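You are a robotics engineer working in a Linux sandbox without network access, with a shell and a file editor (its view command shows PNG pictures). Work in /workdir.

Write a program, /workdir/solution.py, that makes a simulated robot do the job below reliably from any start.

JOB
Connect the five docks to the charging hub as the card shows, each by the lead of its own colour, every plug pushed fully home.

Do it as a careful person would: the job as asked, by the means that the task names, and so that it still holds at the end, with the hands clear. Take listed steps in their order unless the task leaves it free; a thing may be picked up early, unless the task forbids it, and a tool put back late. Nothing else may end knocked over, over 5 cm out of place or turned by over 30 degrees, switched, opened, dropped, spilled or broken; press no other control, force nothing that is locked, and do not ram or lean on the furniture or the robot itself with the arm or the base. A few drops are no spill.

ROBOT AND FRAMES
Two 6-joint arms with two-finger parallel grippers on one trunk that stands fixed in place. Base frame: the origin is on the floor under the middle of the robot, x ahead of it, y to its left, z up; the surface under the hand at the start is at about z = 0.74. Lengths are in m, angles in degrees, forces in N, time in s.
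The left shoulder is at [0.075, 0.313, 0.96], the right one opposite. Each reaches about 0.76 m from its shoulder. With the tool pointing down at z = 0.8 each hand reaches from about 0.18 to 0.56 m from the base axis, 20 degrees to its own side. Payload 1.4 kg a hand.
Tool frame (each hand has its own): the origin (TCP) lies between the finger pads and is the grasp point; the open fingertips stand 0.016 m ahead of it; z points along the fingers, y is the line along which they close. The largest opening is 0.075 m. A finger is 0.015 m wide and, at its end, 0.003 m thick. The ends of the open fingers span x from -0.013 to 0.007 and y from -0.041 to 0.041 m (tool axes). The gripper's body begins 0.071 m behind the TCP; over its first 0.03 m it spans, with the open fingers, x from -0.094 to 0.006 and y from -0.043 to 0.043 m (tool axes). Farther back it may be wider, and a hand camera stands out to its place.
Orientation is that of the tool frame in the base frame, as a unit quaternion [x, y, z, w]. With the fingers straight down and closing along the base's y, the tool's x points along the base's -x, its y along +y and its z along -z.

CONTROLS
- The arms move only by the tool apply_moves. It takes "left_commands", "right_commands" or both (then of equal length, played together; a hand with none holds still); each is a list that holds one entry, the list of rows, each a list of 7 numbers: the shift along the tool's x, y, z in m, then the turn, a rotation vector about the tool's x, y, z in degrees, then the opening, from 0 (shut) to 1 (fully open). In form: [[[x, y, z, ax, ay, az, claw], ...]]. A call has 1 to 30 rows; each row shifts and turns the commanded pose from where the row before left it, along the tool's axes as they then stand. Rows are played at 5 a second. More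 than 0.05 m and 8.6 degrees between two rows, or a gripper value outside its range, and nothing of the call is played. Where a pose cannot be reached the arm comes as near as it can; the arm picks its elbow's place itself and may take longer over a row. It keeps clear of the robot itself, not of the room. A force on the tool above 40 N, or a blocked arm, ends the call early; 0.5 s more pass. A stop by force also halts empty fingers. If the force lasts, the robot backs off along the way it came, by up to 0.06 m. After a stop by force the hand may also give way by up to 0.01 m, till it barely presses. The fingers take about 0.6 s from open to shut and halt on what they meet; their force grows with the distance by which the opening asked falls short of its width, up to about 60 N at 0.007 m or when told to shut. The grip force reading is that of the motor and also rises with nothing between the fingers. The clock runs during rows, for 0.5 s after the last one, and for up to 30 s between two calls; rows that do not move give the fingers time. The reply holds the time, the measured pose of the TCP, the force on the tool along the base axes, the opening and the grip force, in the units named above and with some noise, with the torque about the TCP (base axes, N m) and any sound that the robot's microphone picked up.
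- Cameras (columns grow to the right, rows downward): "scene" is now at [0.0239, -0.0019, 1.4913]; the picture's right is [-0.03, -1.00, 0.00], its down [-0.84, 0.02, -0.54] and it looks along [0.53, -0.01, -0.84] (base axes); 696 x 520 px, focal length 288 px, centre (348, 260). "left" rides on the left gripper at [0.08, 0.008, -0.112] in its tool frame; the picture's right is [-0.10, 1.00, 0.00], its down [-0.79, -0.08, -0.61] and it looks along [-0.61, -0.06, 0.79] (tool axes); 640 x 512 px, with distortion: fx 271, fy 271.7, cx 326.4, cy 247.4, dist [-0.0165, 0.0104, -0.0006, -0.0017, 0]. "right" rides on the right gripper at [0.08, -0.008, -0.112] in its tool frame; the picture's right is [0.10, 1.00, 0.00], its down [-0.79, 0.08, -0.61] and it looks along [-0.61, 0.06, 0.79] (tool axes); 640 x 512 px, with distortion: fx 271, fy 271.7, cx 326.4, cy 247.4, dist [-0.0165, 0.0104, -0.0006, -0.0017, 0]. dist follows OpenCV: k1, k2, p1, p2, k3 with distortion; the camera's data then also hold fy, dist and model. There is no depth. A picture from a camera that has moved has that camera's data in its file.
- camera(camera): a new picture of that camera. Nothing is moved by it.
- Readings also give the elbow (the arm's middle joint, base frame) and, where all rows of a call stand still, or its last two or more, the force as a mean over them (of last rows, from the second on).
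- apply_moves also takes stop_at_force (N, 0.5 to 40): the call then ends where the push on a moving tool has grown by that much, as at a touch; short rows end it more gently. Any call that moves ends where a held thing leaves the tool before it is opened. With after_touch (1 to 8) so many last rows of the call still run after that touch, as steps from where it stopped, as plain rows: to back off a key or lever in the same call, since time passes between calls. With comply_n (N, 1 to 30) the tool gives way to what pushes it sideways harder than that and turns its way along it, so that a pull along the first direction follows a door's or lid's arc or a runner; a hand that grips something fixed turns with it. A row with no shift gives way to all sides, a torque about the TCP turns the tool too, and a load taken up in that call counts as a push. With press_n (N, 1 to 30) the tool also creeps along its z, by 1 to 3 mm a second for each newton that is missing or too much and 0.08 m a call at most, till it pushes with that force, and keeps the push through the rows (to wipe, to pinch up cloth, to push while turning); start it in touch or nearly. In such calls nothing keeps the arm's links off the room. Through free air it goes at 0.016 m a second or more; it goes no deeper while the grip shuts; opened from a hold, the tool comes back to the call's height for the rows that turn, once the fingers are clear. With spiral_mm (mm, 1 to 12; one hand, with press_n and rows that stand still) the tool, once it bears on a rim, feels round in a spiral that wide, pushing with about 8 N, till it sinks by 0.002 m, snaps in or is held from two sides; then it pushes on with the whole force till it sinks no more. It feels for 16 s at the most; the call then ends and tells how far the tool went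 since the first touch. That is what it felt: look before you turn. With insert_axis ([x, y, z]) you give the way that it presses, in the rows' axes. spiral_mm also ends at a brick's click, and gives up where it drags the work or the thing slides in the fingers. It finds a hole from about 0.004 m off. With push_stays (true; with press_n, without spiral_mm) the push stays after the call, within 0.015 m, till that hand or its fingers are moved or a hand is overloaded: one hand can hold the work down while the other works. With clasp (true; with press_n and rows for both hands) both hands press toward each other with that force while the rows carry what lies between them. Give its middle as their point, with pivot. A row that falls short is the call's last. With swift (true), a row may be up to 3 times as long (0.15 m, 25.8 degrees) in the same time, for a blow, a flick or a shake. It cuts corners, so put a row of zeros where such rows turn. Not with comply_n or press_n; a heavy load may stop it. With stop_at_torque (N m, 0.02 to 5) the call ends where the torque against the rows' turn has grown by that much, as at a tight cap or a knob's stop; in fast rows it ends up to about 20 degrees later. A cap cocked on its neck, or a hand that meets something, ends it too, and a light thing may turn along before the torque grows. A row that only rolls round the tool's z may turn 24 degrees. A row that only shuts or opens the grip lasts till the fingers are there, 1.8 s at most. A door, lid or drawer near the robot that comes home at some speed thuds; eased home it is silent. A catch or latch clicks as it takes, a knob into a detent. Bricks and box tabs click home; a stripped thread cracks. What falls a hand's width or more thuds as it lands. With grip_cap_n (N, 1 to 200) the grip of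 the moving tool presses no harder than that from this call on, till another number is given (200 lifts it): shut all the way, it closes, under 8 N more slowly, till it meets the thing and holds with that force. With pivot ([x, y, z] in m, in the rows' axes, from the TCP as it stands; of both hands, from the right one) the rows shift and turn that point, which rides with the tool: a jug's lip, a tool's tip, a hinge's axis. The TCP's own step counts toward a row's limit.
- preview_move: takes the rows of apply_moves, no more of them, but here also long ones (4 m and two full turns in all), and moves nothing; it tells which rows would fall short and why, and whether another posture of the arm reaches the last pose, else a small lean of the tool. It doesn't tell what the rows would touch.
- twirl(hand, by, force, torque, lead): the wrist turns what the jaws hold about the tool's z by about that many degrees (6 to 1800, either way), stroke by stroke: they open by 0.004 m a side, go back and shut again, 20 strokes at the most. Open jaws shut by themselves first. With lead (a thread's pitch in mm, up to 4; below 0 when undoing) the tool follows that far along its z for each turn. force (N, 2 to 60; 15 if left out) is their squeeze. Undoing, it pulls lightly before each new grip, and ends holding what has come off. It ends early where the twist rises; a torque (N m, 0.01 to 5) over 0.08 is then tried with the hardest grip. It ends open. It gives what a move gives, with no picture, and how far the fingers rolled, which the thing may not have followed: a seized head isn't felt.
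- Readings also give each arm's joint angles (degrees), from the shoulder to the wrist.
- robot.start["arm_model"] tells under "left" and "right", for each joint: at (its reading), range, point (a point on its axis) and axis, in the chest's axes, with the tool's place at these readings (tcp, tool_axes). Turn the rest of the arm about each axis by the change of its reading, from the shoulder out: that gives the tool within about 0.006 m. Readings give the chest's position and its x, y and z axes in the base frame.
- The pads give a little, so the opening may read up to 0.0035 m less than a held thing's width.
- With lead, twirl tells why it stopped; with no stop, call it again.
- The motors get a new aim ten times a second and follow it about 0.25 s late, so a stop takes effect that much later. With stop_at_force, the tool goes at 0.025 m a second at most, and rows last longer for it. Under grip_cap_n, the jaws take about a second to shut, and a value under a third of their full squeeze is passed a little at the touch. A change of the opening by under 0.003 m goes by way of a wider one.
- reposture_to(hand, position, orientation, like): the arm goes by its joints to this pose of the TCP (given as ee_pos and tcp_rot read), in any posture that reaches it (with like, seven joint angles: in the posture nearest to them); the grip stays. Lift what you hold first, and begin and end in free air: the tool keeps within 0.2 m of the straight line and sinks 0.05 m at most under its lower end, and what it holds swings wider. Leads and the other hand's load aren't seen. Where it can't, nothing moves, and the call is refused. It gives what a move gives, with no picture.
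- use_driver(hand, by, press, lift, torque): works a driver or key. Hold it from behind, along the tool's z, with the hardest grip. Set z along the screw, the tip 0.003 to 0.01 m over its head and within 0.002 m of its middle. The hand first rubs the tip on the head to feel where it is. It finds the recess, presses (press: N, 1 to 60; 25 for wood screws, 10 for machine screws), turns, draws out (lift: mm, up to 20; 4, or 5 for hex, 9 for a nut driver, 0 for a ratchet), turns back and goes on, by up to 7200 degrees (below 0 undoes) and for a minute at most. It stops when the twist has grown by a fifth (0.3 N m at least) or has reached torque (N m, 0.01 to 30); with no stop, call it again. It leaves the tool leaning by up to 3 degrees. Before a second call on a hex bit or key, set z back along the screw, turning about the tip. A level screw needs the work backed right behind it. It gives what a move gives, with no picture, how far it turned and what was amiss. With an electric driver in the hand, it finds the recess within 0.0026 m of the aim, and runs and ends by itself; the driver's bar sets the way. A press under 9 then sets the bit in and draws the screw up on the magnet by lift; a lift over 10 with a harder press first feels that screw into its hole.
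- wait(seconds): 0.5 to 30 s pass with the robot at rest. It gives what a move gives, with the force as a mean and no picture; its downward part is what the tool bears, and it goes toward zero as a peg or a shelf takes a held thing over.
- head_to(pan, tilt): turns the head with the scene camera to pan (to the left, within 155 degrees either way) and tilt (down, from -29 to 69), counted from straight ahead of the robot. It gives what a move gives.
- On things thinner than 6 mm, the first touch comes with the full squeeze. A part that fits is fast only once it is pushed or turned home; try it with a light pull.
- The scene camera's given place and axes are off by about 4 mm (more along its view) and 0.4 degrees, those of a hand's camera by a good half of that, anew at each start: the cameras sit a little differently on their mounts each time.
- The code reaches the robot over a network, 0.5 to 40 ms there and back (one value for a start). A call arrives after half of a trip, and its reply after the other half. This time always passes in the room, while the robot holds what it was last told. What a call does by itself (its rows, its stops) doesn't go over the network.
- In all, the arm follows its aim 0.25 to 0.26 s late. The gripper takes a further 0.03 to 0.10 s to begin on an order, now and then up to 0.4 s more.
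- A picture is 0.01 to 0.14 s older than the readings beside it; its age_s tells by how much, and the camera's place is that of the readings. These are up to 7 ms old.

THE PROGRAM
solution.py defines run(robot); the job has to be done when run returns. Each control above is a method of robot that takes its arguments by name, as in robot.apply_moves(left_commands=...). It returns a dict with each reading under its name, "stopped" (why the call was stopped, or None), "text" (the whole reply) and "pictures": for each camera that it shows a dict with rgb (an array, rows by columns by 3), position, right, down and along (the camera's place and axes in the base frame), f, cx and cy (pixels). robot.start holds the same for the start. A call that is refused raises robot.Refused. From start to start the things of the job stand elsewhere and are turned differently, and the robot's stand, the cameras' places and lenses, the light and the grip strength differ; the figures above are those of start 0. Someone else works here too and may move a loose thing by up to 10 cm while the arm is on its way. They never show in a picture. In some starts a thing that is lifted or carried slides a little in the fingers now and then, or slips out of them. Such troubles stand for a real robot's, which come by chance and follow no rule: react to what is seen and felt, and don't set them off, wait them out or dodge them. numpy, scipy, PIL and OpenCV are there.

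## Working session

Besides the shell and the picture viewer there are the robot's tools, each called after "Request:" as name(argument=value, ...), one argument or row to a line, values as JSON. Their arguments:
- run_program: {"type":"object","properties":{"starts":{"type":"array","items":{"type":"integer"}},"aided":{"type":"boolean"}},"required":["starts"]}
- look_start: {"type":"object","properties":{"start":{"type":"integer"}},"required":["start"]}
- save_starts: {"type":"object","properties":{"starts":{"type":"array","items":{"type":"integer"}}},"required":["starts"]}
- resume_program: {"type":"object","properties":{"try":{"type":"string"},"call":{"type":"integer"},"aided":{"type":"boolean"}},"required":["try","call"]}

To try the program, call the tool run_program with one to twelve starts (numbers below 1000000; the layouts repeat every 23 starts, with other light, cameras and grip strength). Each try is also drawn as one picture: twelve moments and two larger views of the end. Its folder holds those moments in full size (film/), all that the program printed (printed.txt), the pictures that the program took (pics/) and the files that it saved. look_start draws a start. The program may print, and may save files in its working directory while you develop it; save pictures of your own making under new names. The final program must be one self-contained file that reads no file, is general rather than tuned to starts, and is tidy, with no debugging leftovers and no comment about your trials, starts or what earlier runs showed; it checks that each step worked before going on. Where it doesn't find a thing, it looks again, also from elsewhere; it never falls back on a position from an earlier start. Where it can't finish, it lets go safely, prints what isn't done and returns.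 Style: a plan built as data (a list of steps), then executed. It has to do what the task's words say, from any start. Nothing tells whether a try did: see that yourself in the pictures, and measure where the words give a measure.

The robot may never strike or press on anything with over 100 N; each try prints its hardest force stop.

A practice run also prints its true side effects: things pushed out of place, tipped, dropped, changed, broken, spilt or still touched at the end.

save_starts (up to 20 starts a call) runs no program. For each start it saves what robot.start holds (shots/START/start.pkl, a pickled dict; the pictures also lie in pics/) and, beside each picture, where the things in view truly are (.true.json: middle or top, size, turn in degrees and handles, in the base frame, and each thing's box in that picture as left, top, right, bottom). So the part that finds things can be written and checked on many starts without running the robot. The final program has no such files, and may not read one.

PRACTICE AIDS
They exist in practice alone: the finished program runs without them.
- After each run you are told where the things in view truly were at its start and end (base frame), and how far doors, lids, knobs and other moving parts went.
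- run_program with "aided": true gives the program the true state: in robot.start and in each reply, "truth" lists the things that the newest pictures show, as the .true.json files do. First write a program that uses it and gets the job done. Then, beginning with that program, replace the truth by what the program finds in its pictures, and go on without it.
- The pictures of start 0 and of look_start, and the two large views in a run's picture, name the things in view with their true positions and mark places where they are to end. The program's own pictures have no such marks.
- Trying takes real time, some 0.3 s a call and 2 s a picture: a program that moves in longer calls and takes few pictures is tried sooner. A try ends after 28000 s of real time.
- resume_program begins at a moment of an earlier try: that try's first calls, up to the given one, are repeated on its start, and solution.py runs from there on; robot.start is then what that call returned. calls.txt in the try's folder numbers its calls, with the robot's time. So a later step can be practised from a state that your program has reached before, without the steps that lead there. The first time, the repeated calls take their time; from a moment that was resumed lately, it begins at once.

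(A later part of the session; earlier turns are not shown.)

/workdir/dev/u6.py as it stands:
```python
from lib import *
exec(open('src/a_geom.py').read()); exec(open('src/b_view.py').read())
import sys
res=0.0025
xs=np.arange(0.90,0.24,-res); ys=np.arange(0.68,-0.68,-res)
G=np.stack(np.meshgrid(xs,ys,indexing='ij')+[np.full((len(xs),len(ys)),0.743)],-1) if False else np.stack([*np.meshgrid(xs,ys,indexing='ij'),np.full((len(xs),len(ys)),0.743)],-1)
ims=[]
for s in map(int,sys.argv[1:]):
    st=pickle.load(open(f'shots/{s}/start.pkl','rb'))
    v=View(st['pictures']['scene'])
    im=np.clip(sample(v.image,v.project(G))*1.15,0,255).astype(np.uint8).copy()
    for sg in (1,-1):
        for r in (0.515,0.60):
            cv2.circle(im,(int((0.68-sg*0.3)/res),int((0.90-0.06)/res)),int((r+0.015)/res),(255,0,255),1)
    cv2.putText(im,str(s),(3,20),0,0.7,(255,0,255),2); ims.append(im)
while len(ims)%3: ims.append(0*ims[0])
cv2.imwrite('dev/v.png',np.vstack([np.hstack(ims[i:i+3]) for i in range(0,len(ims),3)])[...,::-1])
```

```bash
cd /workdir; cat src/b_view.py
```

```text
# ---------------------------------------------------------------- pictures

def sample(image, uv):
    """The image's values at pixel places of any shape; zero outside it."""
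    flat = np.asarray(uv, np.float32).reshape(-1, 2)
    padded = np.vstack([flat, np.zeros((256 - len(flat) % 256, 2), np.float32)]).reshape(-1, 256, 2)
    values = cv2.remap(image, padded, None, cv2.INTER_LINEAR).reshape((-1,) + image.shape[2:])
    return values[:len(flat)].reshape(np.shape(uv)[:-1] + image.shape[2:])


def disc(radius):
    return cv2.getStructuringElement(cv2.MORPH_ELLIPSE, (2 * int(radius) + 1,) * 2)


def draw_strokes(strokes, width, half, pitch):
    """Strokes (mm) as an image of 2 * half mm a side with pixels of pitch mm."""
    fine = 4
    count = [int(round(h / pitch)) for h in half]
    image = np.zeros(((2 * count[1] + 1) * fine, (2 * count[0] + 1) * fine), np.uint8)
    for stroke in strokes:
        line = (np.array(stroke) * [1, -1] / pitch + count) * fine + (fine - 1) / 2
        cv2.polylines(image, [np.round(line * 16).astype(np.int32)], False, 255,
                      int(round(width / pitch * fine)), cv2.LINE_AA, 4)
    return cv2.resize(image.astype(np.float32), None, fx=1 / fine, fy=1 / fine, interpolation=cv2.INTER_AREA)


def best_match(patch, template):
    """Score and sub-pixel offset (from the patch's middle) of the template's best place."""
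    scores = cv2.matchTemplate(patch, template, cv2.TM_CCOEFF_NORMED)
    j, i = np.unravel_index(scores.argmax(), scores.shape)
    if not (0 < j < scores.shape[0] - 1 and 0 < i < scores.shape[1] - 1):
        return 0.0, np.zeros(2)
    peaks = [0.5 * (a - c) / (a - 2 * b + c - 1e-9) for a, b, c in (scores[j, i - 1:i + 2], scores[j - 1:j + 2, i])]
    return scores[j, i], np.array([i, j]) + peaks - (np.array(scores.shape[::-1]) - 1) / 2


class View:
    """One picture, white-balanced, with its camera."""

    def __init__(self, picture):
        axes = np.array([picture["right"], picture["down"], picture["along"]]).T
        self.camera = Pose(picture["position"], Rotation.from_matrix(axes).as_matrix())
        self.lens = np.array([[picture["f"], 0, picture["cx"]], [0, picture.get("fy", picture["f"]), picture["cy"]],
                              [0, 0, 1.0]])
        self.dist = np.array(picture.get("dist", np.zeros(5)), float)
        image = picture["rgb"].astype(np.float32)
        pixels = image[::4, ::4].reshape(-1, 3)
        high, low = pixels.max(1), pixels.min(1)
        grey = pixels[(high > 80) & (high < 245) & (high - low < 0.22 * high)]
        if len(grey) > 200:
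            image /= np.median(grey / grey.mean(1, keepdims=True), axis=0)
        self.image = image
        self.hsv = cv2.cvtColor(image / 255, cv2.COLOR_RGB2HSV)
        self.size = np.array(image.shape[1::-1])
        self.blocked = np.zeros(image.shape[:2], np.uint8)
        self.maps = {}

    def colour(self, name):
        """How surely each pixel has this colour, from 0 to 1."""
        if name not in self.maps:
            hue, width, saturation = COLOURS[name]
            off = np.abs((self.hsv[..., 0] - hue + 180) % 360 - 180)
            self.maps[name] = (np.clip((1.25 * width - off) / (0.5 * width), 0, 1)
                               * np.clip((self.hsv[..., 1] / saturation - 0.3) / 0.5, 0, 1)
                               * np.clip((self.hsv[..., 2] - 0.06) / 0.08, 0, 1))
        return self.maps[name]

    def project(self, points, camera=None):
        c = (camera or self.camera).local(points)
        depth = np.maximum(c[..., 2], 1e-4)
        x, y = np.clip(c[..., 0] / depth, -20, 20), np.clip(c[..., 1] / depth, -20, 20)
        r2 = np.minimum(x * x + y * y, 4)
        k1, k2, p1, p2, k3 = self.dist
        gain = 1 + r2 * (k1 + r2 * (k2 + r2 * k3))
        u = x * gain + 2 * p1 * x * y + p2 * (r2 + 2 * x * x)
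        v = y * gain + p1 * (r2 + 2 * y * y) + 2 * p2 * x * y
        return np.stack([self.lens[0, 0] * u + self.lens[0, 2], self.lens[1, 1] * v + self.lens[1, 2]], -1)

    def rays(self, uv, camera=None):
        uv = np.asarray(uv, float)
        xy = cv2.undistortPoints(uv.reshape(-1, 1, 2), self.lens, self.dist).reshape(-1, 2)
        return (np.c_[xy, np.ones(len(xy))] @ (camera or self.camera).R.T).reshape(uv.shape[:-1] + (3,))

    def on_level(self, uv, z):
        rays = self.rays(uv)
        return self.camera.p + rays * ((z - self.camera.p[2]) / np.minimum(rays[..., 2], -1e-3))[..., None]

    def shows(self, uv, margin=5):
        return (uv > margin).all(-1) & (uv < self.size - 1 - margin).all(-1) & (sample(self.blocked, uv) == 0)

    def pixel_size(self, point):
        return np.linalg.norm(point - self.camera.p) / self.lens[0, 0]

    def edge_normals(self, points, normals, tangents, camera=None):
        """Pixel places of outline points and the outward direction there."""
        uv = self.project(points, camera)
        along = unit(self.project(points + 1e-4 * tangents, camera) - uv)
        out = self.project(points + 1e-4 * normals, camera) - uv
        return uv, unit(out - along * (out * along).sum(-1, keepdims=True))

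    def find_edges(self, inside, uv, normals, reach):
        """Where, within reach along the normals, the map 'inside' ends, and how clearly."""
        t = np.arange(-reach - 4, reach + 4.01, 0.5)
        across = np.array([-1, 0, 1])[:, None] * (normals[:, ::-1] * [1, -1])[:, None, None]
        spots = uv[:, None, None] + t[:, None, None] * normals[:, None, None] + across
        member, colour = sample(inside, spots).mean(2), sample(self.image, spots).mean(2)
        k = np.arange(8, len(t) - 8)
        inner, outer = k[:, None] - np.arange(2, 7), k[:, None] + np.arange(2, 7)
        step = member[:, inner].mean(2) - member[:, outer].mean(2) + 0.25 * (member[:, k - 1] - member[:, k + 1])
        best = np.argmax(step - 0.25 * (t[k] / reach) ** 2, 1)
        row = np.arange(len(uv))
        col = row[:, None]
        contrast = colour[col, inner[best]].mean(1) - colour[col, outer[best]].mean(1)
        profile = np.einsum("nmc,nc->nm", colour, contrast)
        slope = np.zeros_like(profile)
        slope[:, 1:-1] = profile[:, :-2] - profile[:, 2:]
        window = k[best][:, None] + np.arange(-3, 4)
        peak = window[row, np.argmax(slope[col, window], 1)]
        weight = np.maximum(slope[col, peak[:, None] + np.arange(-2, 3)] - 0.4 * slope[row, peak][:, None], 0)
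        offset = t[peak] + 0.5 * (weight @ np.arange(-2, 3)) / (weight.sum(1) + 1e-9)
        return uv + offset[:, None] * normals, step[row, best]


def gripper_parts(gap):
    """Corners of the gripper's body and of its two fingers, in the tool's frame."""
    body = [(x, y, z) for x in (-0.094, 0.007) for y in (-0.043, 0.043) for z in (-0.064, -0.10)]
    finger = np.array([(0.007, 0, 0.016), (0.007, 0.003, 0.016), (-0.013, 0, 0.016), (-0.013, 0.003, 0.016),
                       (0.007, 0.009, -0.008), (0.007, 0.025, -0.06), (-0.06, 0.025, -0.06), (0.007, 0.002, -0.07),
                       (-0.06, 0.002, -0.07)]) + [0, gap / 2, 0]
    return [np.array(body), finger, finger * [1, -1, 1]]


def gripper_mask(view, mount, gap, margin):
    mask = np.zeros(view.image.shape[:2], np.uint8)
    for part in gripper_parts(gap):
        cv2.fillConvexPoly(mask, cv2.convexHull(np.round(view.project(part, mount)).astype(np.int32)), 1)
    return cv2.dilate(mask, disc(margin))


# ---------------------------------------------------------------- the charging station

def station_boxes():
    boxes = {name: (np.array([0, y - DOCK_SIZE[1] / 2, 0]), DOCK_SIZE * [1, 0.5, 1] + [0, y, 0])
             for name, y in DOCK_Y.items()}
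    boxes["hub"] = (HUB_SIZE * [0, -0.5, 0], HUB_SIZE * [1, 0.5, 1])
    return boxes


MARK_PITCH = 0.3
MARKS = ([(np.array([0, y, DIGIT_Z]), draw_strokes(DIGITS[n], 2.2, (6.5, 8), MARK_PITCH)) for n, y in PORT_Y.items()]
         + [(np.array([0, y, SOCKET_Z]), draw_strokes(RIMS["wide"], 0.8, (8.4, 5), MARK_PITCH))
            for y in PORT_Y.values()]
         + [(np.array([0, y, SOCKET_Z]), draw_strokes(RIMS[DOCK_SOCKET[name]], 0.8, (6.6, 5.4), MARK_PITCH))
            for name, y in DOCK_Y.items()])


def station_edges(view, camera, reach):
    """Outline points of the docks with the pixel places found for them; the camera is in the station's frame."""
    boxes, found = station_boxes(), [np.zeros((0, 7))]
    for name in DOCK_Y:
        middle = sum(boxes[name]) / 2
        spacing = max(0.004, 2.5 * np.linalg.norm(camera.p - middle) / view.lens[0, 0])
        points, normals, tangents = box_outline(DOCK_SIZE, DOCK_ROUNDING, camera.p - middle, spacing)
        keep = (points[:, 0] < 0.005) | (points[:, 2] < 0.015)
        points = points + middle
        uv, out = view.edge_normals(points, normals, tangents, camera)
        keep &= view.shows(uv)
        for other, (low, high) in boxes.items():
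            if other != name:
                keep &= ~behind_box(camera.p, points, low - 0.001, high + 0.001)
        if keep.any():
            seen, clear = view.find_edges(view.colour(name), uv[keep], out[keep], reach)
            found.append(np.c_[points[keep], seen, out[keep]][clear > 0.5])
    return np.vstack(found)


def station_marks(view, camera, reach):
    """The same for the digits and sockets: two rows for each, one along u and one along v."""
    pale, found = view.image.min(2), [np.zeros((0, 7))]
    for place, template in MARKS:
        uv = view.project(place, camera)
        sight = place - camera.p
        pixel = np.linalg.norm(sight) / view.lens[0, 0] * 1000 / MARK_PITCH
        if not ((uv > 8).all() and (uv < view.size - 9).all()) or unit(sight)[0] < 0.35 or pixel > 5:
            continue
        half = np.array(template.shape) // 2 + int(min(reach * pixel, 30)) + 2
        down, right = np.mgrid[-half[0]:half[0] + 1, -half[1]:half[1] + 1] * MARK_PITCH / 1000
        patch = sample(pale, view.project(place - np.stack([0 * down, right, down], -1), camera))
        score, offset = best_match(patch, cv2.GaussianBlur(template, (0, 0), 0.7 * pixel))
        if score > 0.66:
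            seen = view.project(place - np.r_[0, offset] * MARK_PITCH / 1000, camera)
            found.append(np.array([np.r_[place, seen, 2, 0], np.r_[place, seen, 0, 2]]))
    return np.vstack(found)


def fit_station(view, camera_of, x, prior, reaches):
    """Refine x so that camera_of(x), the camera in the station's frame, explains the picture.

    Returns x, what the picture tells of it, and the number of features that agree."""
    info, agree = np.zeros((len(x), len(x))), 0
    for reach in reaches:
        camera = camera_of(x)
        found = np.vstack([station_edges(view, camera, reach), station_marks(view, camera, reach)])
        if len(found) < 12:
            return x, 0 * info, 0

        def residuals(y):
            return ((view.project(found[:, :3], camera_of(y)) - found[:, 3:5]) * found[:, 5:]).sum(1)

        x, info = robust_fit(residuals, x, prior, max(0.4, reach / 5))
        agree = int((np.abs(residuals(x)) < 0.8).sum())
    return x, info, agree


def dock_overlap(view, cameras, shifts):
    """For each camera (in the station's frame) and pixel shift: how well the docks cover their colours."""
    side = np.linspace(-0.028, 0.028, 5)
    inner = [(0, y, z) for y in side for z in (0.005, 0.017, 0.04)] + [(0.02, y, 0.045) for y in side]
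    outer = [(-0.006, y, 0) for y in side] + [(0, y, z) for y in (-0.037, 0.037) for z in (0.005, 0.018, 0.03)]
    weights = np.r_[np.ones(len(inner)), -np.ones(len(outer))]
    scores = np.zeros((len(cameras), len(shifts)))
    for name, y in DOCK_Y.items():
        evidence = cv2.GaussianBlur((view.colour(name) - 0.3) * (view.blocked == 0), (0, 0), 1.2)
        points = np.array(inner + outer) + [0, y, 0]
        for score, camera in zip(scores, cameras):
            score += sample(evidence, view.project(points, camera) + shifts[:, None]) @ weights
    return scores


def find_station(view):
    """The station's pose from a picture of the whole table, or None."""
    x, y = np.meshgrid(np.arange(0.3, 0.7, 0.008), np.arange(-0.35, 0.25, 0.008))
    places = np.stack([x.ravel(), y.ravel(), np.full(x.size, TABLE_Z)], -1)
    probes = np.array([(0, -0.022, 0.012), (0, 0.022, 0.012), (0.004, -0.025, 0.045), (0.004, 0.025, 0.045),
                       (0.045, -0.026, 0.045), (0.045, 0.026, 0.045), (-0.014, -0.02, 0), (-0.014, 0.02, 0)])
    weights = np.array([1, 1, 1, 1, 1, 1, -1, -1])
    evidence = {name: cv2.GaussianBlur(view.colour(name), (0, 0), 1.0) for name in DOCK_Y}
    best, station = 0.0, None
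    for yaw in np.radians(np.arange(-24, 25, 3)):
        turn = Pose(R=rot(yaw * UP))
        scores = sum(sample(evidence[name], view.project(places[:, None] + turn(probes + [0, y, 0]))) @ weights
                     for name, y in DOCK_Y.items())
        if scores.max() > best:
            best, station = scores.max(), Pose(places[scores.argmax()], turn.R)
    if best < 16:
        return None

    def placed(x):
        return station.moved(np.r_[x[:2], 0, 0, 0, x[2]])

    x, _, agree = fit_station(view, lambda x: placed(x).inv() * view.camera, np.zeros(3),
                              np.diag(1 / np.array([0.03, 0.03, 0.1]) ** 2), (4, 3, 2))
    return placed(x) if agree > 30 else None


def fit_fingertips(view, mount):
    """The camera's pose on the gripper, from the outline of the open fingertips; None if they aren't clear."""
    rim = ([(0.0407 + 0.18 * (0.015 - z), z, 1, 0.18) for z in np.arange(-0.008, 0.0141, 0.002)]
           + [(0.0371 - 0.3 * (0.014 - z), z, -1, 0.3) for z in np.arange(0.007, 0.0141, 0.001)]
           + [(y, 0.016, 0, 1) for y in (0.0392, 0.0395, 0.0398)])
    rim = np.vstack([np.array(rim) * [side, 1, side, 1] for side in (-1, 1)])
    points = np.c_[np.full(len(rim), 0.007), rim[:, :2]]
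    normals = np.c_[np.zeros(len(rim)), rim[:, 2:]]
    tangents = np.cross(normals, [1, 0, 0])
    bright = view.hsv[..., 2]
    ground = np.median(sample(bright, view.project([(0.007, y, 0.03) for y in np.arange(-0.05, 0.05, 0.005)], mount)))
    dark = np.clip((0.8 - bright / ground) / 0.3, 0, 1).astype(np.float32)
    shifts = np.stack(np.meshgrid(*[np.arange(-0.009, 0.0091, 0.001)] * 2, np.arange(-0.009, 0.0091, 0.003)), -1)
    shifts = shifts.reshape(-1, 1, 3) @ mount.R.T
    cover = (sample(dark, view.project(points - 0.001 * normals - shifts, mount))
             - sample(dark, view.project(points + 0.001 * normals - shifts, mount))).sum(1)
    x, miss = shifts[cover.argmax(), 0], np.ones(1)
    for reach in (3, 2, 2):
        uv, out = view.edge_normals(points, normals, tangents, mount.shifted(x))
        seen, clear = view.find_edges(dark, uv, out, reach)
        keep = clear > 0.4

        def residuals(y):
            return ((view.project(points, mount.shifted(y)) - seen) * out).sum(1)[keep]

        x, _ = robust_fit(residuals, x, np.eye(3) / 0.005 ** 2, 0.5)
        miss = np.abs(residuals(x))
    return mount.shifted(x) if (miss < 0.8).sum() > 0.7 * len(points) else None
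```

```bash
cd /workdir; cat src/c_arm.py; cat dev/exp4.py; cat dev/wrap.py; cat dev/lib.py; cat dev/env.sh
```

```text
# ---------------------------------------------------------------- arms

# Friction leaves each joint this far (rad) behind its aim; it gives this way (N m / rad) to a load.
PLAY = np.radians([0.33, 1.15, 0.85, 0.85, 0.62, 0.55])
STIFFNESS = np.array([80.0, 80.0, 80.0, 10.0, 10.0, 10.0])
POSE_SCATTER = np.r_[[0.0009] * 3, [0.0045] * 3]
NEUTRAL = np.radians([0, 35, 90, 35, 90, 0])

# Spheres (x, y, z, radius) in the tool's frame that cover the gripper's body, its motor and the camera.
HAND_SPHERES = np.array([(x, y, z, 0.012) for x in (-0.084, -0.044, -0.004) for y in (-0.033, 0, 0.033)
                         for z in (-0.078, -0.098)]
                        + [(-0.044, 0, -0.125, 0.04), (-0.044, 0, -0.166, 0.042), (0.04, 0, -0.13, 0.016),
                           (0.085, 0, -0.118, 0.028)])


def obstacles():
    """What the arms keep clear of, as boxes (low, high) with a padding."""
    found = [(low, high, 0) for low, high in station_boxes().values()]
    found += [((0.079, y, 0), (0.079, y, 0.24), 0.027) for y in DOCK_Y.values()]
    found += [((0.15, -0.24, 0), (0.6, 0.32, 0.32), 0), ((-1, WALL_Y, -1), (1, 1, 0.22), 0),
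              ((-1, WALL_Y + 0.04, -1), (1, 1, 1), 0)]
    return [np.array(part, float) for part in zip(*found)]


def distance_to(points, low, high, padding):
    """From each point to the nearest of the boxes."""
    outside = np.maximum(low - points[..., None, :], points[..., None, :] - high)
    return (np.linalg.norm(np.maximum(outside, 0), axis=-1) + np.minimum(outside.max(-1), 0) - padding).min(-1)


class Setback(Exception):
    """A step that did not work."""


class Calibration:
    """Running estimate of how the true hands differ from their readings.

    Unknowns: the shift and turn of the robot's base, and for each arm six joint offsets and four sags."""

    def __init__(self, station):
        self.station = station
        spread = np.radians([0.7, 1.5, 1.5, 1.7, 1.7, 1.7, 0.06, 0.06, 0.3, 0.3])
        self.cov = np.diag(np.r_[0.007, 0.007, 0.001, 0.006, spread, spread] ** 2)
        self.mean = np.r_[np.zeros(4), np.tile(np.radians([0, 0, 0, 0, 0, 0, 0.1, 0.06, 0.25, 0.2]), 2)]

    @property
    def base(self):
        """The robot's base in the station's frame."""
        return Pose(self.mean[:3], about(2, self.mean[3])) * self.station.inv()

    def update(self, basis, twist, info):
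        """Take in a twist from the expected pose to the seen one; info is the inverse of its covariance."""
        noise = np.linalg.inv(info + 1e-3 * np.eye(6)) + np.diag(POSE_SCATTER ** 2)
        gain = self.cov @ basis.T @ np.linalg.inv(basis @ self.cov @ basis.T + noise)
        self.mean = self.mean + gain @ twist
        self.cov = self.cov - gain @ basis @ self.cov
        self.cov = (self.cov + self.cov.T) / 2


class Arm:
    """One arm. Poses are true ones in the station's frame; q are true joint angles."""

    def __init__(self, rig, side):
        start = rig.robot.start
        self.rig, self.side = rig, side
        self.sign = 1 if side == "left" else -1
        self.share = slice(4, 14) if side == "left" else slice(14, 24)
        self.chain = Chain(start["arm_model"][side], Pose(start["chest position"], np.array(start["chest axes"]).T))
        self.aim = self.read()
        self.opening = 0.075
        self.mount = self.aim.inv() * View(start["pictures"][side]).camera
        self.slack = np.radians([0.0, -0.1, -0.15, 0.1, 0.0, 0.0])
        self.last_fix = (Pose(), np.zeros(6))

    # Readings and what they mean

    def reading(self, name):
        return self.rig.state[f"{self.side}_{name}"]

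    def read(self):
        return Pose(self.reading("ee_pos"), Rotation.from_quat(self.reading("tcp_rot")).as_matrix())

    @property
    def gap(self):
        return self.reading("finger_gap")

    @property
    def motors(self):
        return self.chain.inverse(self.read(), np.radians(self.reading("joint angles"))[JOINTS], 3)[0]

    @property
    def q(self):
        motors = self.motors
        return motors + self.bend(motors)

    def weight_torques(self, q):
        tool, jac, joints = self.chain.forward(q)
        j = np.moveaxis(joints, -2, 0)
        loads = [(2, (j[1] + j[2]) / 2, 9), (3, (j[2] + j[3]) / 2, 9), (4, j[4], 4), (5, j[5], 3.5),
                 (6, tool([-0.04, 0, -0.09]), 7)]
        axes = np.swapaxes(jac[..., 3:, :], -1, -2)
        return sum((np.cross(place[..., None, :] - joints, -weight * UP) * axes).sum(-1) * (np.arange(6) < count)
                   for count, place, weight in loads)

    def bend(self, q):
        """By how much the true joint angles exceed the motors' ones."""
        own = self.rig.calibration.mean[self.share]
        return own[:6] + self.weight_torques(q) * np.r_[0, own[6:], 0]

    def remainder(self, tool):
        """What the last picture showed beyond the calibration; it holds near where it was taken."""
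        pose, twist = self.last_fix
        apart = pose.twist_to(tool) * Chain.SCALE
        return twist * np.exp(-(apart ** 2).sum(-1, keepdims=True) / 0.08 ** 2)

    def pose(self, q=None):
        tool = self.rig.calibration.base * self.chain.forward(self.q if q is None else q)[0]
        return tool.moved(self.remainder(tool))

    def solve(self, goal, q=NEUTRAL):
        """Joint angles that put the tool at the goal, and how far they miss it."""
        return self.chain.inverse(self.rig.calibration.base.inv() * goal.moved(-self.remainder(goal)), q)

    def clearance(self, q, gap):
        """How far the fingers, and how far the rest of the arm, keep from the station and the room."""
        base, room = self.rig.calibration.base, obstacles()
        tool, _, joints = self.chain.forward(np.atleast_2d(q))
        tool, j = base * tool, base(np.moveaxis(joints, -2, 0))
        links = np.array([j[2] + share * (j[3] - j[2]) for share in (0.2, 0.4, 0.6, 0.8, 1)] + [j[4]])
        centres = np.vstack([tool(HAND_SPHERES[:, None, :3]), links])
        radii = np.r_[HAND_SPHERES[:, 3], np.full(len(links), 0.045)][:, None]
        body = (np.minimum(distance_to(centres, *room), centres[..., 2]) - radii).min(0)
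        corners = np.vstack(gripper_parts(gap)[1:])
        edges = np.vstack([corners] + [corners[[2, 3, 11, 12]] * (1 - t) + corners[[8, 6, 17, 15]] * t for t in (0.2, 0.4, 0.7)])
        return distance_to(tool(edges[:, None]), *room).min(0), body

    # Moving

    def send(self, motors, opening=None):
        """Command these motor angles one after the other. False if the robot cut the move short."""
        self.opening = self.opening if opening is None else float(np.clip(opening, 0, 0.075))
        aims, last = [], self.aim
        for q in motors:
            aim = self.chain.forward(q)[0]
            twist = last.twist_to(aim)
            count = int(np.ceil(max(np.linalg.norm(twist[:3]) / 0.045, np.linalg.norm(twist[3:]) / 0.145, 1e-6)))
            aims += [last.moved(twist * (i + 1) / count) for i in range(count)]
            last = aim
        for first in range(0, len(aims), 30):
            rows = []
            for aim in aims[first:first + 30]:
                step = self.aim.inv() * aim
                rows.append([float(v) for v in (*step.p, *np.degrees(rotvec(step.R)), self.opening / 0.075)])
                self.aim = aim
            reply = self.rig.call("apply_moves", **{f"{self.side}_commands": [rows]})
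            if reply["stopped"] or "out of reach" in reply["text"]:
                self.reset_aim()
                return False
        return True

    def reset_aim(self):
        """Make the commanded pose the present one, so that it is known again."""
        self.aim = self.read()
        try:
            self.rig.call("reposture_to", hand=self.side, position=self.reading("ee_pos"),
                          orientation=self.reading("tcp_rot"), like=self.reading("joint angles"))
        except self.rig.robot.Refused:
            pass

    def follow(self, path, opening=None, load=0.0, rest=1):
        """Move along joint angles, leading each joint by its play and by the joint torques in load."""
        path = np.vstack([self.q, path])
        ways, way = [], np.zeros(6)
        for step in np.diff(path, axis=0):
            way = np.clip(way + step / 0.003, -1, 1)
            ways.append(way)
        motors = path[1:] - self.bend(path[1:])
        aims = motors + self.slack + PLAY * np.array(ways) + load / STIFFNESS
        if not self.send(list(aims) + [aims[-1]] * rest, opening):
            return False
        if rest and not np.any(load):
            short = motors[-1] - self.motors
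            telling = (np.abs(path[-1] - path[max(0, len(path) - 4)]) > 0.015) & (np.abs(short) < 0.012)
            self.slack = np.clip(self.slack + 0.4 * short * telling, -0.012, 0.012)
        return True

    def line(self, q, goal, step):
        """Joint angles along a straight line from q to the goal, slowing down at its end."""
        start, (end, miss) = self.pose(q), self.solve(goal, q)
        if miss > 0.002:
            end, miss = self.solve(goal)
        if miss > 0.002:
            raise Setback(f"the {self.side} arm does not reach {goal.p.round(2)}")
        length = np.linalg.norm(goal.p - start.p)
        count = int(np.ceil(max(length / step, np.abs(end - q).max() / 0.13, 1e-6)))
        shares = np.r_[np.arange(1, count), count - 0.3, count][:, None] / count
        seeds = q + shares * (end - q)
        return self.solve(Pose(start.p + shares * (goal.p - start.p), self.pose(seeds).R), seeds)[0]

    def lines(self, goals, step):
        path = [self.q]
        for goal in goals:
            path += list(self.line(path[-1], goal, step))
        return np.array(path[1:])

    def go(self, *goals, opening=None, step=0.02):
        """Move in straight lines through the goals."""
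        return self.follow(self.lines(goals, step), opening)

    def travel(self, goal, opening=None, step=0.04, before=()):
        """Move to the goal by a way that keeps clear, after the poses in before."""
        start = before[-1] if before else self.pose()
        height = max(start.p[2], goal.p[2])
        best = (-np.inf, None)
        for x in (None, -0.09, -0.13):
            vias = [] if x is None else [Pose([min(x, end.p[0]), end.p[1], height], end.R) for end in (start, goal)]
            vias = [via for via, end in zip(vias, (start, goal)) if np.linalg.norm(via.p - end.p) > 0.01]
            path = self.lines([*before, *vias, goal], step)
            fingers, body = self.clearance(path, max(self.opening, opening or 0))
            room = np.minimum(fingers + 0.008, body)
            room = (room - min(room[0], room[-1], 0.025)).min()
            best = max(best, (room, path), key=lambda option: option[0])
            if room > -0.004:
                break
        return self.follow(best[1], opening)

    def grip(self, opening, rows=3):
        """Set the fingers' opening with the arm at ease."""
        return self.send([self.motors + self.slack] * rows, opening)

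    # Looking

    def look(self):
        """A picture whose camera pose is refined on the station where that is in view."""
        view = View(self.rig.call("camera", camera=self.side)["pictures"][self.side])
        view.blocked = gripper_mask(view, self.mount, self.gap, 4)
        view.fixed = self.refine(view)
        view.tool = self.pose()
        view.camera = view.tool * self.mount
        return view

    def refine(self, view):
        calibration, q = self.rig.calibration, self.q
        tool, jac, _ = self.chain.forward(q)
        tool, jac = calibration.base * tool, np.kron(np.eye(2), calibration.base.R) @ jac
        basis = np.zeros((6, len(calibration.mean)))
        basis[:3, :3], basis[:, 3] = np.eye(3), np.r_[np.cross(UP, tool.p), UP]
        basis[:, self.share] = np.c_[jac, (jac * self.weight_torques(q))[:, 1:5]]
        cov = basis @ calibration.cov @ basis.T + np.diag((1.5 * POSE_SCATTER) ** 2)
        prior = np.linalg.inv(cov)

        def camera_of(x):
            return tool.moved(x) * self.mount

        x, reaches = np.zeros(6), (8, 5, 3, 2)
        if np.sqrt(np.diag(cov)[:3].max()) > 0.005:
            turns = [np.radians([0, 0, 0, a, b, c]) for a in range(-6, 7, 2) for b in (-4, 0, 4) for c in (-4, 0, 4)]
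            shifts = np.stack(combinations(np.arange(-36, 37, 2), np.arange(-40, 41, 2)), -1)
            scores = dock_overlap(view, [camera_of(turn) for turn in turns], shifts)
            turn, shift = np.unravel_index(scores.argmax(), scores.shape)
            camera = camera_of(turns[turn])
            x = turns[turn].copy()
            x[:3] = camera.R[:, :2] @ shifts[shift] * camera.p[0] / camera.R[0, 2] / view.lens[0, 0]
            reaches = (12, 8, 5, 3, 2)
        x, info, agree = fit_station(view, camera_of, x, prior, reaches)
        LOG("fix", self.side, agree, (x[:3] * 1000).round(1), np.degrees(x[3:]).round(2), "chi %.1f" % (x @ prior @ x))
        if agree < 40 or x @ prior @ x > 40:
            return False
        calibration.update(basis, x + np.linalg.solve(info + 1e-3 * np.eye(6), prior @ x), info)
        now = calibration.base * self.chain.forward(self.q)[0]
        self.last_fix = (now, now.twist_to(tool.moved(x)))
        return True


class Rig:
    """The robot with its latest readings."""

    def __init__(self, robot):
        self.robot, self.state, self.heard = robot, robot.start, ""
        self.calibration = None
        self.arms = {side: Arm(self, side) for side in ("left", "right")}

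    def call(self, name, **arguments):
        reply = getattr(self.robot, name)(**arguments)
        if "left_ee_pos" in reply:
            self.state = reply
        self.heard += " ".join(line for line in reply["text"].splitlines() if line.startswith("heard"))
        return reply

rad = np.radians
def park(a):
    goal = Pose([0.24, a.sign * 0.42, 1.0], hand_axes(0, 0))
    q0 = a.motors; q1 = a.chain.inverse(goal, NEUTRAL)[0]
    n = int(np.abs(q1 - q0).max() / 0.12) + 1
    a.send([q0 + (q1 - q0) * (i + 1) / n for i in range(n)] + [q1], 0.075)

def run(robot):
    rig = Rig(robot); L, R = rig.arms['left'], rig.arms['right']
    for a in (L, R): park(a)
    rig.call('head_to', pan=0, tilt=58)
    S = find_station(View(rig.call('camera', camera='scene')['pictures']['scene']))
    LOG('station', S.p, S.yaw)
    rig.calibration = Calibration(S)
    for a in (L, R):
        mid = 0.08 if a is L else -0.04
        a.travel(Pose([-0.12, mid, 0.05], hand_axes(0, rad(20))))
        v = View(rig.call('camera', camera=a.side)['pictures'][a.side]); m = fit_fingertips(v, a.mount)
        LOG('mount', None if m is None else (m.p - a.mount.p) * 1000)
        if m is not None: a.mount = m
        a.look()
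        y = 0.3 if a is L else -0.27
        a.travel(Pose([-0.11, y, 0.17], hand_axes(0, 0)), opening=0.0); a.look()
        y = 0.47 if a is L else -0.40
        a.travel(Pose([0.04, y, 0.16], hand_axes(0, rad(22)))); a.look()
        a.travel(Pose([-0.12, y, 0.2], hand_axes(0, rad(0))))
        park(a)

import pickle as _pickle, time as _time, traceback as _tb
_LOGF = open("log.txt", "w")
_CALLS = []
np.set_printoptions(linewidth=220, suppress=True, precision=4)

def LOG(*a):
    print("[%d]" % len(_CALLS), *a, file=_LOGF, flush=True)

class _Rec:
    def __init__(s, robot):
        s._r = robot; s.start = robot.start; s.Refused = robot.Refused
        s._f = open("calls.pkl", "wb"); _pickle.dump(robot.start, s._f)
    def __getattr__(s, name):
        def f(**kw):
            r = getattr(s._r, name)(**kw)
            c = dict(r); c["pictures"] = {k: {a: b for a, b in p.items() if a != "rgb"} for k, p in r.get("pictures", {}).items()}
            _CALLS.append(name); _pickle.dump((name, kw, c), s._f); s._f.flush()
            extra = [l for l in r["text"].split("\n") if not l.startswith(("left_", "right_", "chest", "head pan", "clock", "taken", "left joints", "right joints"))]
            if r.get("stopped") or extra: LOG("   !!", name, r.get("stopped"), extra)
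            if "truth" in r and r["truth"]: s.truth = {t["name"]: t for t in r["truth"]}
            return r
        return f

_run = run
def run(robot):
    t = _time.time(); c = _time.process_time()
    try:
        _run(_Rec(robot))
    except Exception:
        LOG(_tb.format_exc()); print("CRASH", _tb.format_exc()[-400:])
    LOG("real %.0f cpu %.0f" % (_time.time() - t, _time.process_time() - c))

_VIEWS = open("views.pkl", "wb")
_look = Arm.look
def _look2(self):
    v = _look(self)
    _pickle.dump(dict(call=len(_CALLS), n=sum(c == "camera" for c in _CALLS), side=self.side, camera=(v.camera.p, v.camera.R), tool=(v.tool.p, v.tool.R), mount=(self.mount.p, self.mount.R), gap=self.gap, fixed=v.fixed), _VIEWS); _VIEWS.flush()
    return v
Arm.look = _look2
import pickle, numpy as np, json, cv2
np.set_printoptions(linewidth=220, suppress=True, precision=4)
def load_calls(run):
    f=open(run+'/calls.pkl','rb'); start=pickle.load(f); out=[]
    while True:
        try: out.append(pickle.load(f))
        except EOFError: break
    return start,out
def load_pic(path):
    d=json.load(open(path[:-4]+'.json')); d['rgb']=cv2.imread(path)[...,::-1].copy(); return d

import glob, os
class Replay:
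    """Returns the recorded replies in order, whatever is asked."""
    class Refused(Exception): pass
    class End(BaseException): pass
    def __init__(s, run, upto=None):
        s.start, s.calls = load_calls(run); s.i = 0; s.upto = upto
        s.files = [f for f in sorted(glob.glob(run+'/pics/*.png'), key=lambda f:int(os.path.basename(f).split('_')[0])) if not os.path.basename(f).startswith('000_')]
        s.k = 0; s.last_file = None
        if 'truth' in s.start: s.truth = {t['name']: t for t in s.start['truth']}
    def __getattr__(s, name):
        if name.startswith('_') or name == 'truth': raise AttributeError(name)
        def f(**kw):
            if s.i >= len(s.calls) or (s.upto and s.i >= s.upto): raise Replay.End()
            n, _, r = s.calls[s.i]; s.i += 1
            if n != name: print('replay differs at', s.i, n, name); raise Replay.End()
            r = dict(r); r['pictures'] = {k: dict(p) for k, p in r['pictures'].items()}
            for k, p in r['pictures'].items():
                s.last_file = s.files[s.k]; s.k += 1
                p['rgb'] = cv2.imread(s.last_file)[..., ::-1].copy()
            if r.get('truth'): s.truth = {t['name']: t for t in r['truth']}
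            return r
        return f
export OMP_NUM_THREADS=1 OPENBLAS_NUM_THREADS=1 MALLOC_MMAP_THRESHOLD_=1000000000 MALLOC_TRIM_THRESHOLD_=2000000000 PYTHONPATH=/workdir/dev:/workdir:$PYTHONPATH PYTHONDONTWRITEBYTECODE=1
```

```bash
cd /workdir; cat dev/exp3.py; cat dev/sheet.py; cat dev/fake.py; ls runs/009_start48 runs/009_start48/pics; cat runs/009_start48/log.txt; ls shots shots/2/pics; cat shots/2/pics/*scene*.true.json | head -c 3500
```

```text
PLUG_SIZE = {"hub": np.array([0.0274, 0.0176, 0.0116]), "dock": np.array([0.0274, 0.0136, 0.0116])}
TONGUE = {"wide": 0.0095, "flat": 0.0065, "round": 0.0105}
KP = np.array([80, 80, 80, 10, 10, 10.0])

def fit_plug(view, colour, kind, pose, prior, reaches):
    size, x = PLUG_SIZE[kind], np.zeros(6)
    def placed(y): return pose * Pose(y[:3], rot(y[3:]))
    for reach in reaches:
        now = placed(x)
        P, N, T = box_outline(size, 0.0015, now.local(view.camera.p), 0.001)
        keep = ~((P[:, 0] < -size[0] / 2 + 0.002) & (np.abs(P[:, 1]) < 0.005))
        P, N, T = P[keep], N[keep], T[keep]
        uv, out = view.edge_normals(now(P), N @ now.R.T, T @ now.R.T)
        seen, clear = view.find_edges(view.colour(colour), uv, out, reach)
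        k = clear > 0.4
        def res(y): return ((view.project(placed(y)(P)) - seen) * out).sum(1)[k]
        x, info = robust_fit(res, x, prior, max(0.4, reach / 5))
    return placed(x), (np.abs(res(x)) < 0.6).sum() / len(P), x

def _run1(robot):
    rig = Rig(robot); L, R = rig.arms['left'], rig.arms['right']
    for a in (L, R): a.go(Pose([0.24, a.sign * 0.46, 0.97], hand_axes(0, 0)))
    rig.call('head_to', pan=0, tilt=58)
    rig.station = S = find_station(View(rig.call('camera', camera='scene')['pictures']['scene']))
    rad = np.radians
    a = L
    a.go(Pose(S([-0.13, a.sign * 0.1, 0.14]), hand_axes(0, rad(20))), Pose(S([-0.11, a.sign * 0.02, 0.03]), hand_axes(0, rad(20))))
    v = View(rig.call('camera', camera=a.side)['pictures'][a.side]); a.mount = fit_fingertips(v, a.mount)
    a.look()
    a.go(Pose(S([-0.10, a.sign * 0.2, 0.10]), hand_axes(-a.sign * rad(40), rad(15)))); a.look()
    def grasp(col, kind, tongue):
        t = robot.truth['%s %s plug' % (col, kind)]; yaw = rad(t['yaw'] + 90); fwd = np.array([np.cos(yaw), np.sin(yaw), 0])
        plug = Pose(np.array(t['centre']) - tongue / 2 * fwd + S.p - [0.48, -0.07, 0.74], rot(yaw * UP))
        def gp(): return Pose(plug([-0.0075, 0, 0.0135]), hand_axes(plug.yaw, rad(25)))
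        flat = np.diag(1 / np.array([0.004, 0.004, 0.0007, 0.01, 0.01, 0.05]) ** 2)
        a.go(gp().shifted([0, 0, 0.06]), claw=0.5); a.go(gp().shifted([0, 0, 0.015])); v = a.look()
        plug, ok, x = fit_plug(v, col, kind, plug, flat, (10, 6, 3, 2)); LOG('plug', ok, x[:3] * 1000, np.degrees(x[3:]))
        a.go(gp()); v = a.look()
        plug, ok, x = fit_plug(v, col, kind, plug, flat, (6, 3, 2)); LOG('plug', ok, x[:3] * 1000, np.degrees(x[3:]), 'tool', plug.local(a.pose().p) * 1000)
        a.grip(0, 4); LOG('gap', a.gap, a.reading('grasp_force'))
        held = a.pose().inv() * plug; held.p[1] = 0
        yaxis = np.array([0, 1.0, 0]); xaxis = unit(held.R[:, 0] * [1, 0, 1]); held.R = np.c_[xaxis, yaxis, np.cross(xaxis, yaxis)]
        a.go(gp().shifted([0, 0, 0.04]))
        return held
    def inhand(v, col, kind, held):
        pr = np.diag(1 / np.array([0.002, 0.001, 0.001, 0.02, 0.03, 0.02]) ** 2)
        p, ok, x = fit_plug(v, col, kind, v.tool * held, pr, (5, 3, 2)); LOG('held', '%.2f' % ok, (x[:3] * 1000).round(2), np.degrees(x[3:]).round(2))
        return v.tool.inv() * p
    def trials(col, kind, tongue, y, offsets):
        held = grasp(col, kind, tongue)
        held = inhand(a.look(), col, kind, held)
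        tipP = Pose([PLUG_SIZE[kind][0] / 2 + tongue, 0, 0])
        sock = S * Pose([0, y, SOCKET_Z])
        def goal(x, dy=0, dz=0): return sock * Pose([x, dy, dz]) * (held * tipP).inv()
        def tip(): return sock.inv() * a.pose() * held * tipP
        def show(tag): t = tip(); LOG(tag, 'tip', (t.p * 1000).round(1), np.degrees(rotvec(t.R)).round(1), 'F', a.reading('contact_force'), 'gap', a.gap)
        def push_aim(g, F, q_from):
            q = a.solve(g)[0]; tool, jac, _ = a.chain.forward(q)
            f = sock.R[:, 0] * F; r = tool.R @ (held * tipP).p
            return a.chain.forward(q + a.middle + PLAY * np.clip((q - q_from) / 0.004, -1, 1) + jac.T @ np.r_[f, np.cross(r, f)] / KP)[0]
        a.go(goal(-0.06, 0, 0.02), goal(-0.03)); v = a.look(); inhand(v, col, kind, held) if kind == 'dock' else None
        if kind == 'hub': held = inhand(v, col, kind, held)
        for n, (mode, dy, dz) in enumerate(offsets):
            LOG('--- trial', col, kind, mode, dy, dz)
            dy, dz = dy / 1000, dz / 1000
            a.go(goal(-0.02, dy, dz)); a.go(goal(-0.005, dy, dz), step=0.005); a.look(); show('front')
            q0 = a.solve(goal(-0.02, dy, dz))[0]
            if mode == 'push':
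                for x in (-0.003, -0.001, 0.001, 0.003, 0.006, 0.009):
                    a.send([push_aim(goal(x, dy, dz), 0, q0)] * 2); show('x%.0f' % (x * 1000))
                for F in (3, 6, 9, 12, 16):
                    aim = push_aim(goal(min(tip().p[0] + 0.003, tongue), dy, dz), F, q0)
                    a.send(a.line(a.aim, aim, 0.01) + [aim]); show('F%d' % F)
                v = a.look(); show('end'); inhand(v, col, kind, held)
                aim = push_aim(goal(tip().p[0], *tip().p[1:]), 0, a.q); a.send(a.line(a.aim, aim, 0.02) + [aim]); show('relax')
            else:
                ax = [float(x) for x in a.aim.R.T @ sock.R[:, 0]]
                a.send([a.aim] * 10, press_n=15, spiral_mm=4, insert_axis=ax); show('spiral')
                v = a.look(); show('end'); inhand(v, col, kind, held)
                while a.reading('contact_force')[0] < -1.5:
                    a.send([a.aim.shifted([-0.012, 0, 0])] * 2); show('ease')
                a.aim = a.chain.forward(a.q + a.middle)[0]
            if n == len(offsets) - 1: break
            for F in (0, -3, -6, -9, -12, -16, -20):
                t = tip().p
                if t[0] < 0: break
                aim = push_aim(goal(t[0] - 0.006, *t[1:]), F, a.q); a.send(a.line(a.aim, aim, 0.02) + [aim]); show('pull%d' % F)
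            a.go(goal(-0.04))
            if mode != 'push':
                p = a.read(); t0 = rig.state['clock']
                rig.call('reposture_to', hand=a.side, position=[float(x) for x in p.p], orientation=[float(x) for x in Rotation.from_matrix(p.R).as_quat()], like=a.reading('joint angles'))
                a.aim = p; LOG('reposture', rig.state['clock'] - t0, (a.read().p - p.p) * 1000)
            v = a.look(); h = inhand(v, col, kind, held)
            if kind == 'hub': held = h
        a.grip(PLUG_SIZE[kind][1] + 0.008); show('open')
        p = a.pose(); a.go(p.shifted([-0.01, 0, 0.03]), p.shifted([-0.05, 0, 0.05])); a.look()
        LOG(robot.truth.get('%s %s plug' % (col, kind)))
        a.go(Pose([0.24, a.sign * 0.46, 0.97], hand_axes(0, 0)), claw=1.0); rig.call('camera', camera='scene')
    trials('blue', 'hub', TONGUE['wide'], PORT_Y[2], [('push', 0, 0), ('spiral', 1.5, -1), ('push', 1, -1), ('spiral', -2, -2), ('push', -1, 1), ('spiral', 0, 0)])
    trials('blue', 'dock', TONGUE['flat'], DOCK_Y['blue'], [('push', 0, 0), ('spiral', 1.5, -1), ('push', 1, -1), ('spiral', 0, 0)])
run = _run1
import sys, cv2, numpy as np
# usage: sheet.py out scale cols crop(x0,y0,x1,y1|-) files...
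out, sc, cols, crop = sys.argv[1], float(sys.argv[2]), int(sys.argv[3]), sys.argv[4]
ims=[]
for f in sys.argv[5:]:
    im=cv2.imread(f)
    if 'scene' not in f and 'film' not in f and 'dev/' not in f: im=im[::-1,::-1]
    if crop!='-':
        x0,y0,x1,y1=map(int,crop.split(',')); im=im[y0:y1,x0:x1]
    im=cv2.resize(im,None,fx=sc,fy=sc,interpolation=cv2.INTER_CUBIC if sc>1 else cv2.INTER_AREA)
    im=np.ascontiguousarray(im); cv2.putText(im,f.split('/')[-1][:-4],(3,14),0,0.5,(255,0,255),1)
    ims.append(im)
h=max(i.shape[0] for i in ims); w=max(i.shape[1] for i in ims)
ims=[cv2.copyMakeBorder(i,0,h-i.shape[0],0,w-i.shape[1],0) for i in ims]
while len(ims)%cols: ims.append(np.zeros_like(ims[0]))
cv2.imwrite(out,np.vstack([np.hstack(ims[i:i+cols]) for i in range(0,len(ims),cols)]))
# crude offline stand-in for the robot: perfect motion, start pictures only
from lib import *
class Fake:
    class Refused(Exception): pass
    def __init__(s,n,G):
        s.G=G; s.start=pickle.load(open(f'shots/{n}/start.pkl','rb')); s.state=dict(s.start); s.rows=0
        s.ch={k:G['Chain'](s.start['arm_model'][k],G['Pose'](s.start['chest position'],np.array(s.start['chest axes']).T)) for k in('left','right')}
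    def apply_moves(s,**kw):
        G=s.G; st=s.state=dict(s.state); st['stopped']=None; st['text']=''
        for k in('left','right'):
            if k+'_commands' not in kw: continue
            P=G['Pose'](st[k+'_ee_pos'],G['Rotation'].from_quat(st[k+'_tcp_rot']).as_matrix()); q=np.radians(st[k+'_joint angles'])[G['JOINTS']]
            for r in kw[k+'_commands'][0]:
                assert np.linalg.norm(r[:3])<=0.05 and np.linalg.norm(r[3:6])<=8.6
                P=P*G['Pose'](r[:3],G['rot'](np.radians(r[3:6]))); q,m=s.ch[k].inverse(P,q); s.rows+=1
                if m>0.002: print('short',m)
            st[k+'_ee_pos']=list(P.p); st[k+'_tcp_rot']=list(G['Rotation'].from_matrix(P.R).as_quat()); a=np.zeros(7); a[G['JOINTS']]=np.degrees(q); st[k+'_joint angles']=list(a); st[k+'_finger_gap']=r[6]*0.075
            print(k,len(kw[k+'_commands'][0]),P.p,a.round(0))
        return st
    def head_to(s,**kw): return dict(s.state,text='',stopped=None)
    def camera(s,camera): return dict(pictures=s.start['pictures'],text='',stopped=None)
if __name__=='__main__':
    import sys,time
    G={}; exec(open('solution.py').read().split('import pickle as _pickle')[0],G); G['LOG']=print
    t=time.time(); G['run'](Fake(int(sys.argv[1]),G)); print(time.time()-t)
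runs/009_start48:
calls.pkl
calls.txt
film
film.png
log.txt
pics
printed.txt
solution.py
views.pkl

runs/009_start48/pics:
000_left.json
000_left.png
000_right.json
000_right.png
000_scene.json
000_scene.png
004_scene.json
004_scene.png
006_left.json
006_left.png
007_left.json
007_left.png
010_left.json
010_left.png
012_left.json
012_left.png
017_right.json
017_right.png
018_right.json
018_right.png
021_right.json
021_right.png
023_right.json
023_right.png
[4] station [ 0.5354 -0.114   0.74  ] -0.00604693510608528
[6] mount [ 0.6581 -0.774   0.0934]
[7] fix left 169 [14.7  6.9  9.7] [ 2.03 -3.34  0.95] chi 5.5
[9] fix left 102 [ 4.2 -4.7 -1.1] [ 0.05  0.15 -0.17] chi 7.8
[11] fix left 66 [ 3.8 -4.9  1.5] [-0.74  0.13 -0.17] chi 6.4
[15] mount [ 1.7192 -0.561   1.8106]
[16] fix right 148 [-4.   6.5  7. ] [ 1.61 -1.5  -1.73] chi 6.3
[18] fix right 85 [ 0.5 -0.3 -0.1] [ 0.1  -0.2   0.03] chi 0.3
[20] fix right 57 [-2.9 -1.1 -0.1] [0.01 0.06 0.33] chi 2.2
[22] real 49 cpu 3
shots:
0
1
10
11
12
13
14
15
16
17
18
19
2
20
21
22
3
4
5
6
7
8
9

shots/2/pics:
000_left.json
000_left.png
000_left.true.json
000_right.json
000_right.png
000_right.true.json
000_scene.json
000_scene.png
000_scene.true.json
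{"time_s": 0.0, "things": [{"name": "blue charging lead", "centre": [0.551, 0.352, 0.742], "corners": [[0.593, 0.414, 0.742], [0.515, 0.421, 0.742], [0.507, 0.276, 0.746], [0.591, 0.273, 0.746]], "top_z": 0.746, "box": [174, 241, 238, 272]}, {"name": "blue hub plug", "centre": [0.506, 0.249, 0.746], "size": [0.018, 0.012, 0.037], "yaw": 178.0, "tilt": 90, "foot_top_z": [0.74, 0.752], "box": [232, 266, 251, 274]}, {"name": "blue dock plug", "centre": [0.59, 0.248, 0.746], "size": [0.014, 0.012, 0.034], "yaw": 178.0, "tilt": 90, "foot_top_z": [0.74, 0.752], "box": [238, 239, 256, 246]}, {"name": "red charging lead", "centre": [0.754, 0.26, 0.742], "corners": [[0.796, 0.323, 0.742], [0.721, 0.329, 0.742], [0.706, 0.186, 0.746], [0.79, 0.18, 0.746]], "top_z": 0.746, "box": [225, 185, 281, 210]}, {"name": "red hub plug", "centre": [0.704, 0.159, 0.746], "size": [0.018, 0.012, 0.037], "yaw": 176.0, "tilt": 90, "foot_top_z": [0.74, 0.752], "box": [276, 205, 293, 213]}, {"name": "yellow charging lead", "centre": [0.415, 0.387, 0.742], "corners": [[0.465, 0.315, 0.746], [0.444, 0.456, 0.742], [0.367, 0.446, 0.742], [0.382, 0.306, 0.746]], "top_z": 0.746, "box": [145, 284, 212, 326]}, {"name": "yellow hub plug", "centre": [0.385, 0.279, 0.746], "size": [0.018, 0.012, 0.037], "yaw": -174.0, "tilt": 90, "foot_top_z": [0.74, 0.752], "box": [209, 310, 231, 321]}, {"name": "yellow dock plug", "centre": [0.468, 0.289, 0.746], "size": [0.014, 0.012, 0.038], "yaw": -174.0, "tilt": 90, "foot_top_z": [0.74, 0.752], "box": [212, 280, 233, 288]}, {"name": "green charging lead", "centre": [0.461, -0.502, 0.742], "corners": [[0.519, -0.547, 0.742], [0.473, -0.415, 0.746], [0.394, -0.443, 0.746], [0.448, -0.578, 0.742]], "top_z": 0.746, "box": [517, 261, 587, 306]}, {"name": "green hub plug", "centre":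 [0.385, -0.419, 0.746], "size": [0.018, 0.012, 0.037], "yaw": 20.0, "tilt": 90, "foot_top_z": [0.74, 0.752], "box": [520, 303, 539, 315]}, {"name": "green dock plug", "centre": [0.464, -0.39, 0.746], "size": [0.014, 0.012, 0.038], "yaw": 20.0, "tilt": 90, "foot_top_z": [0.74, 0.752], "box": [500, 275, 517, 285]}, {"name": "orange charging lead", "centre": [0.662, -0.578, 0.742], "corners": [[0.726, -0.622, 0.742], [0.671, -0.49, 0.746], [0.593, -0.523, 0.746], [0.652, -0.655, 0.742]], "top_z": 0.746, "box": [525, 208, 568, 237]}, {"name": "orange hub plug", "centre": [0.583, -0.498, 0.746], "size": [0.018, 0.012, 0.037], "yaw": 23.0, "tilt": 90, "foot_top_z": [0.74, 0.752], "box": [529, 235, 546, 245]}, {"name": "orange dock plug", "centre": [0.661, -0.467, 0.746], "size": [0.014, 0.012, 0.034], "yaw": 23.0, "tilt": 90, "foot_top_z": [0.74, 0.752], "box": [510, 213, 525, 222]}, {"name": "cordless flashlight", "centre": [0.609, -0.262, 0.854], "size": [0.052, 0.052, 0.135], "yaw": -90.0, "tilt": 0, "foot_top_z": [0.786, 0.921], "box": [447, 178, 455, 194]}, {"name": "cordless milk whisk", "centre": [0.609, 0.022, 0.872], "size": [0.042, 0.042, 0.173], "yaw": -90.0, "tilt": 0, "foot_top_z": [0.786, 0.959], "box": [325, 171, 344, 229]}]}
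```

View /workdir/start0/pics/000_scene.png

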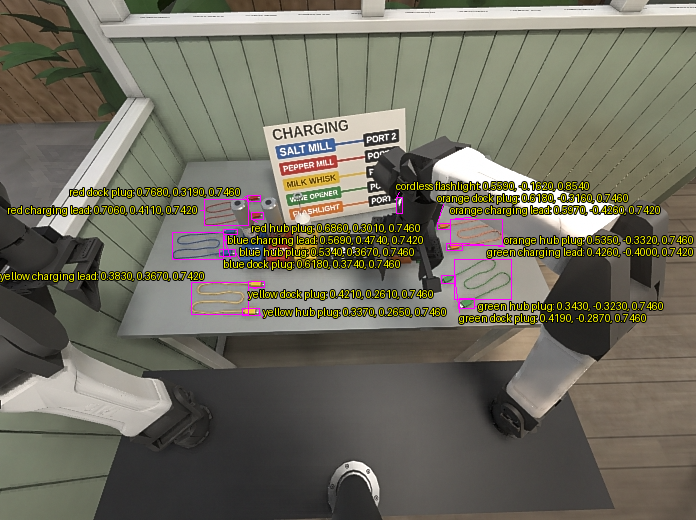

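```bash
cd /workdir; . dev/env.sh; d=runs/009_start46/pics; ls $d | grep png; python dev/sheet.py dev/v.png 1 2 - $d/010_left.png $d/021_right.png $d/012_left.png $d/023_right.png; python dev/u6.py 2>&1 | tail -3
```

```text
000_left.png
000_right.png
000_scene.png
005_scene.png
007_left.png
008_left.png
011_left.png
013_left.png
018_right.png
019_right.png
022_right.png
024_right.png
    return _nx.concatenate(arrs, 0, dtype=dtype, casting=casting)
           ~~~~~~~~~~~~~~~^^^^^^^^^^^^^^^^^^^^^^^^^^^^^^^^^^^^^^^
ValueError: need at least one array to concatenate[ WARN:0@0.011] global loadsave.cpp:275 findDecoder imread_('runs/009_start46/pics/010_left.png'): can't open/read file: check file path/integrity
Traceback (most recent call last):
  File "/workdir/dev/sheet.py", line 7, in <module>
    if 'scene' not in f and 'film' not in f and 'dev/' not in f: im=im[::-1,::-1]
                                                                    ~~^^^^^^^^^^^
TypeError: 'NoneType' object is not subscriptable
```

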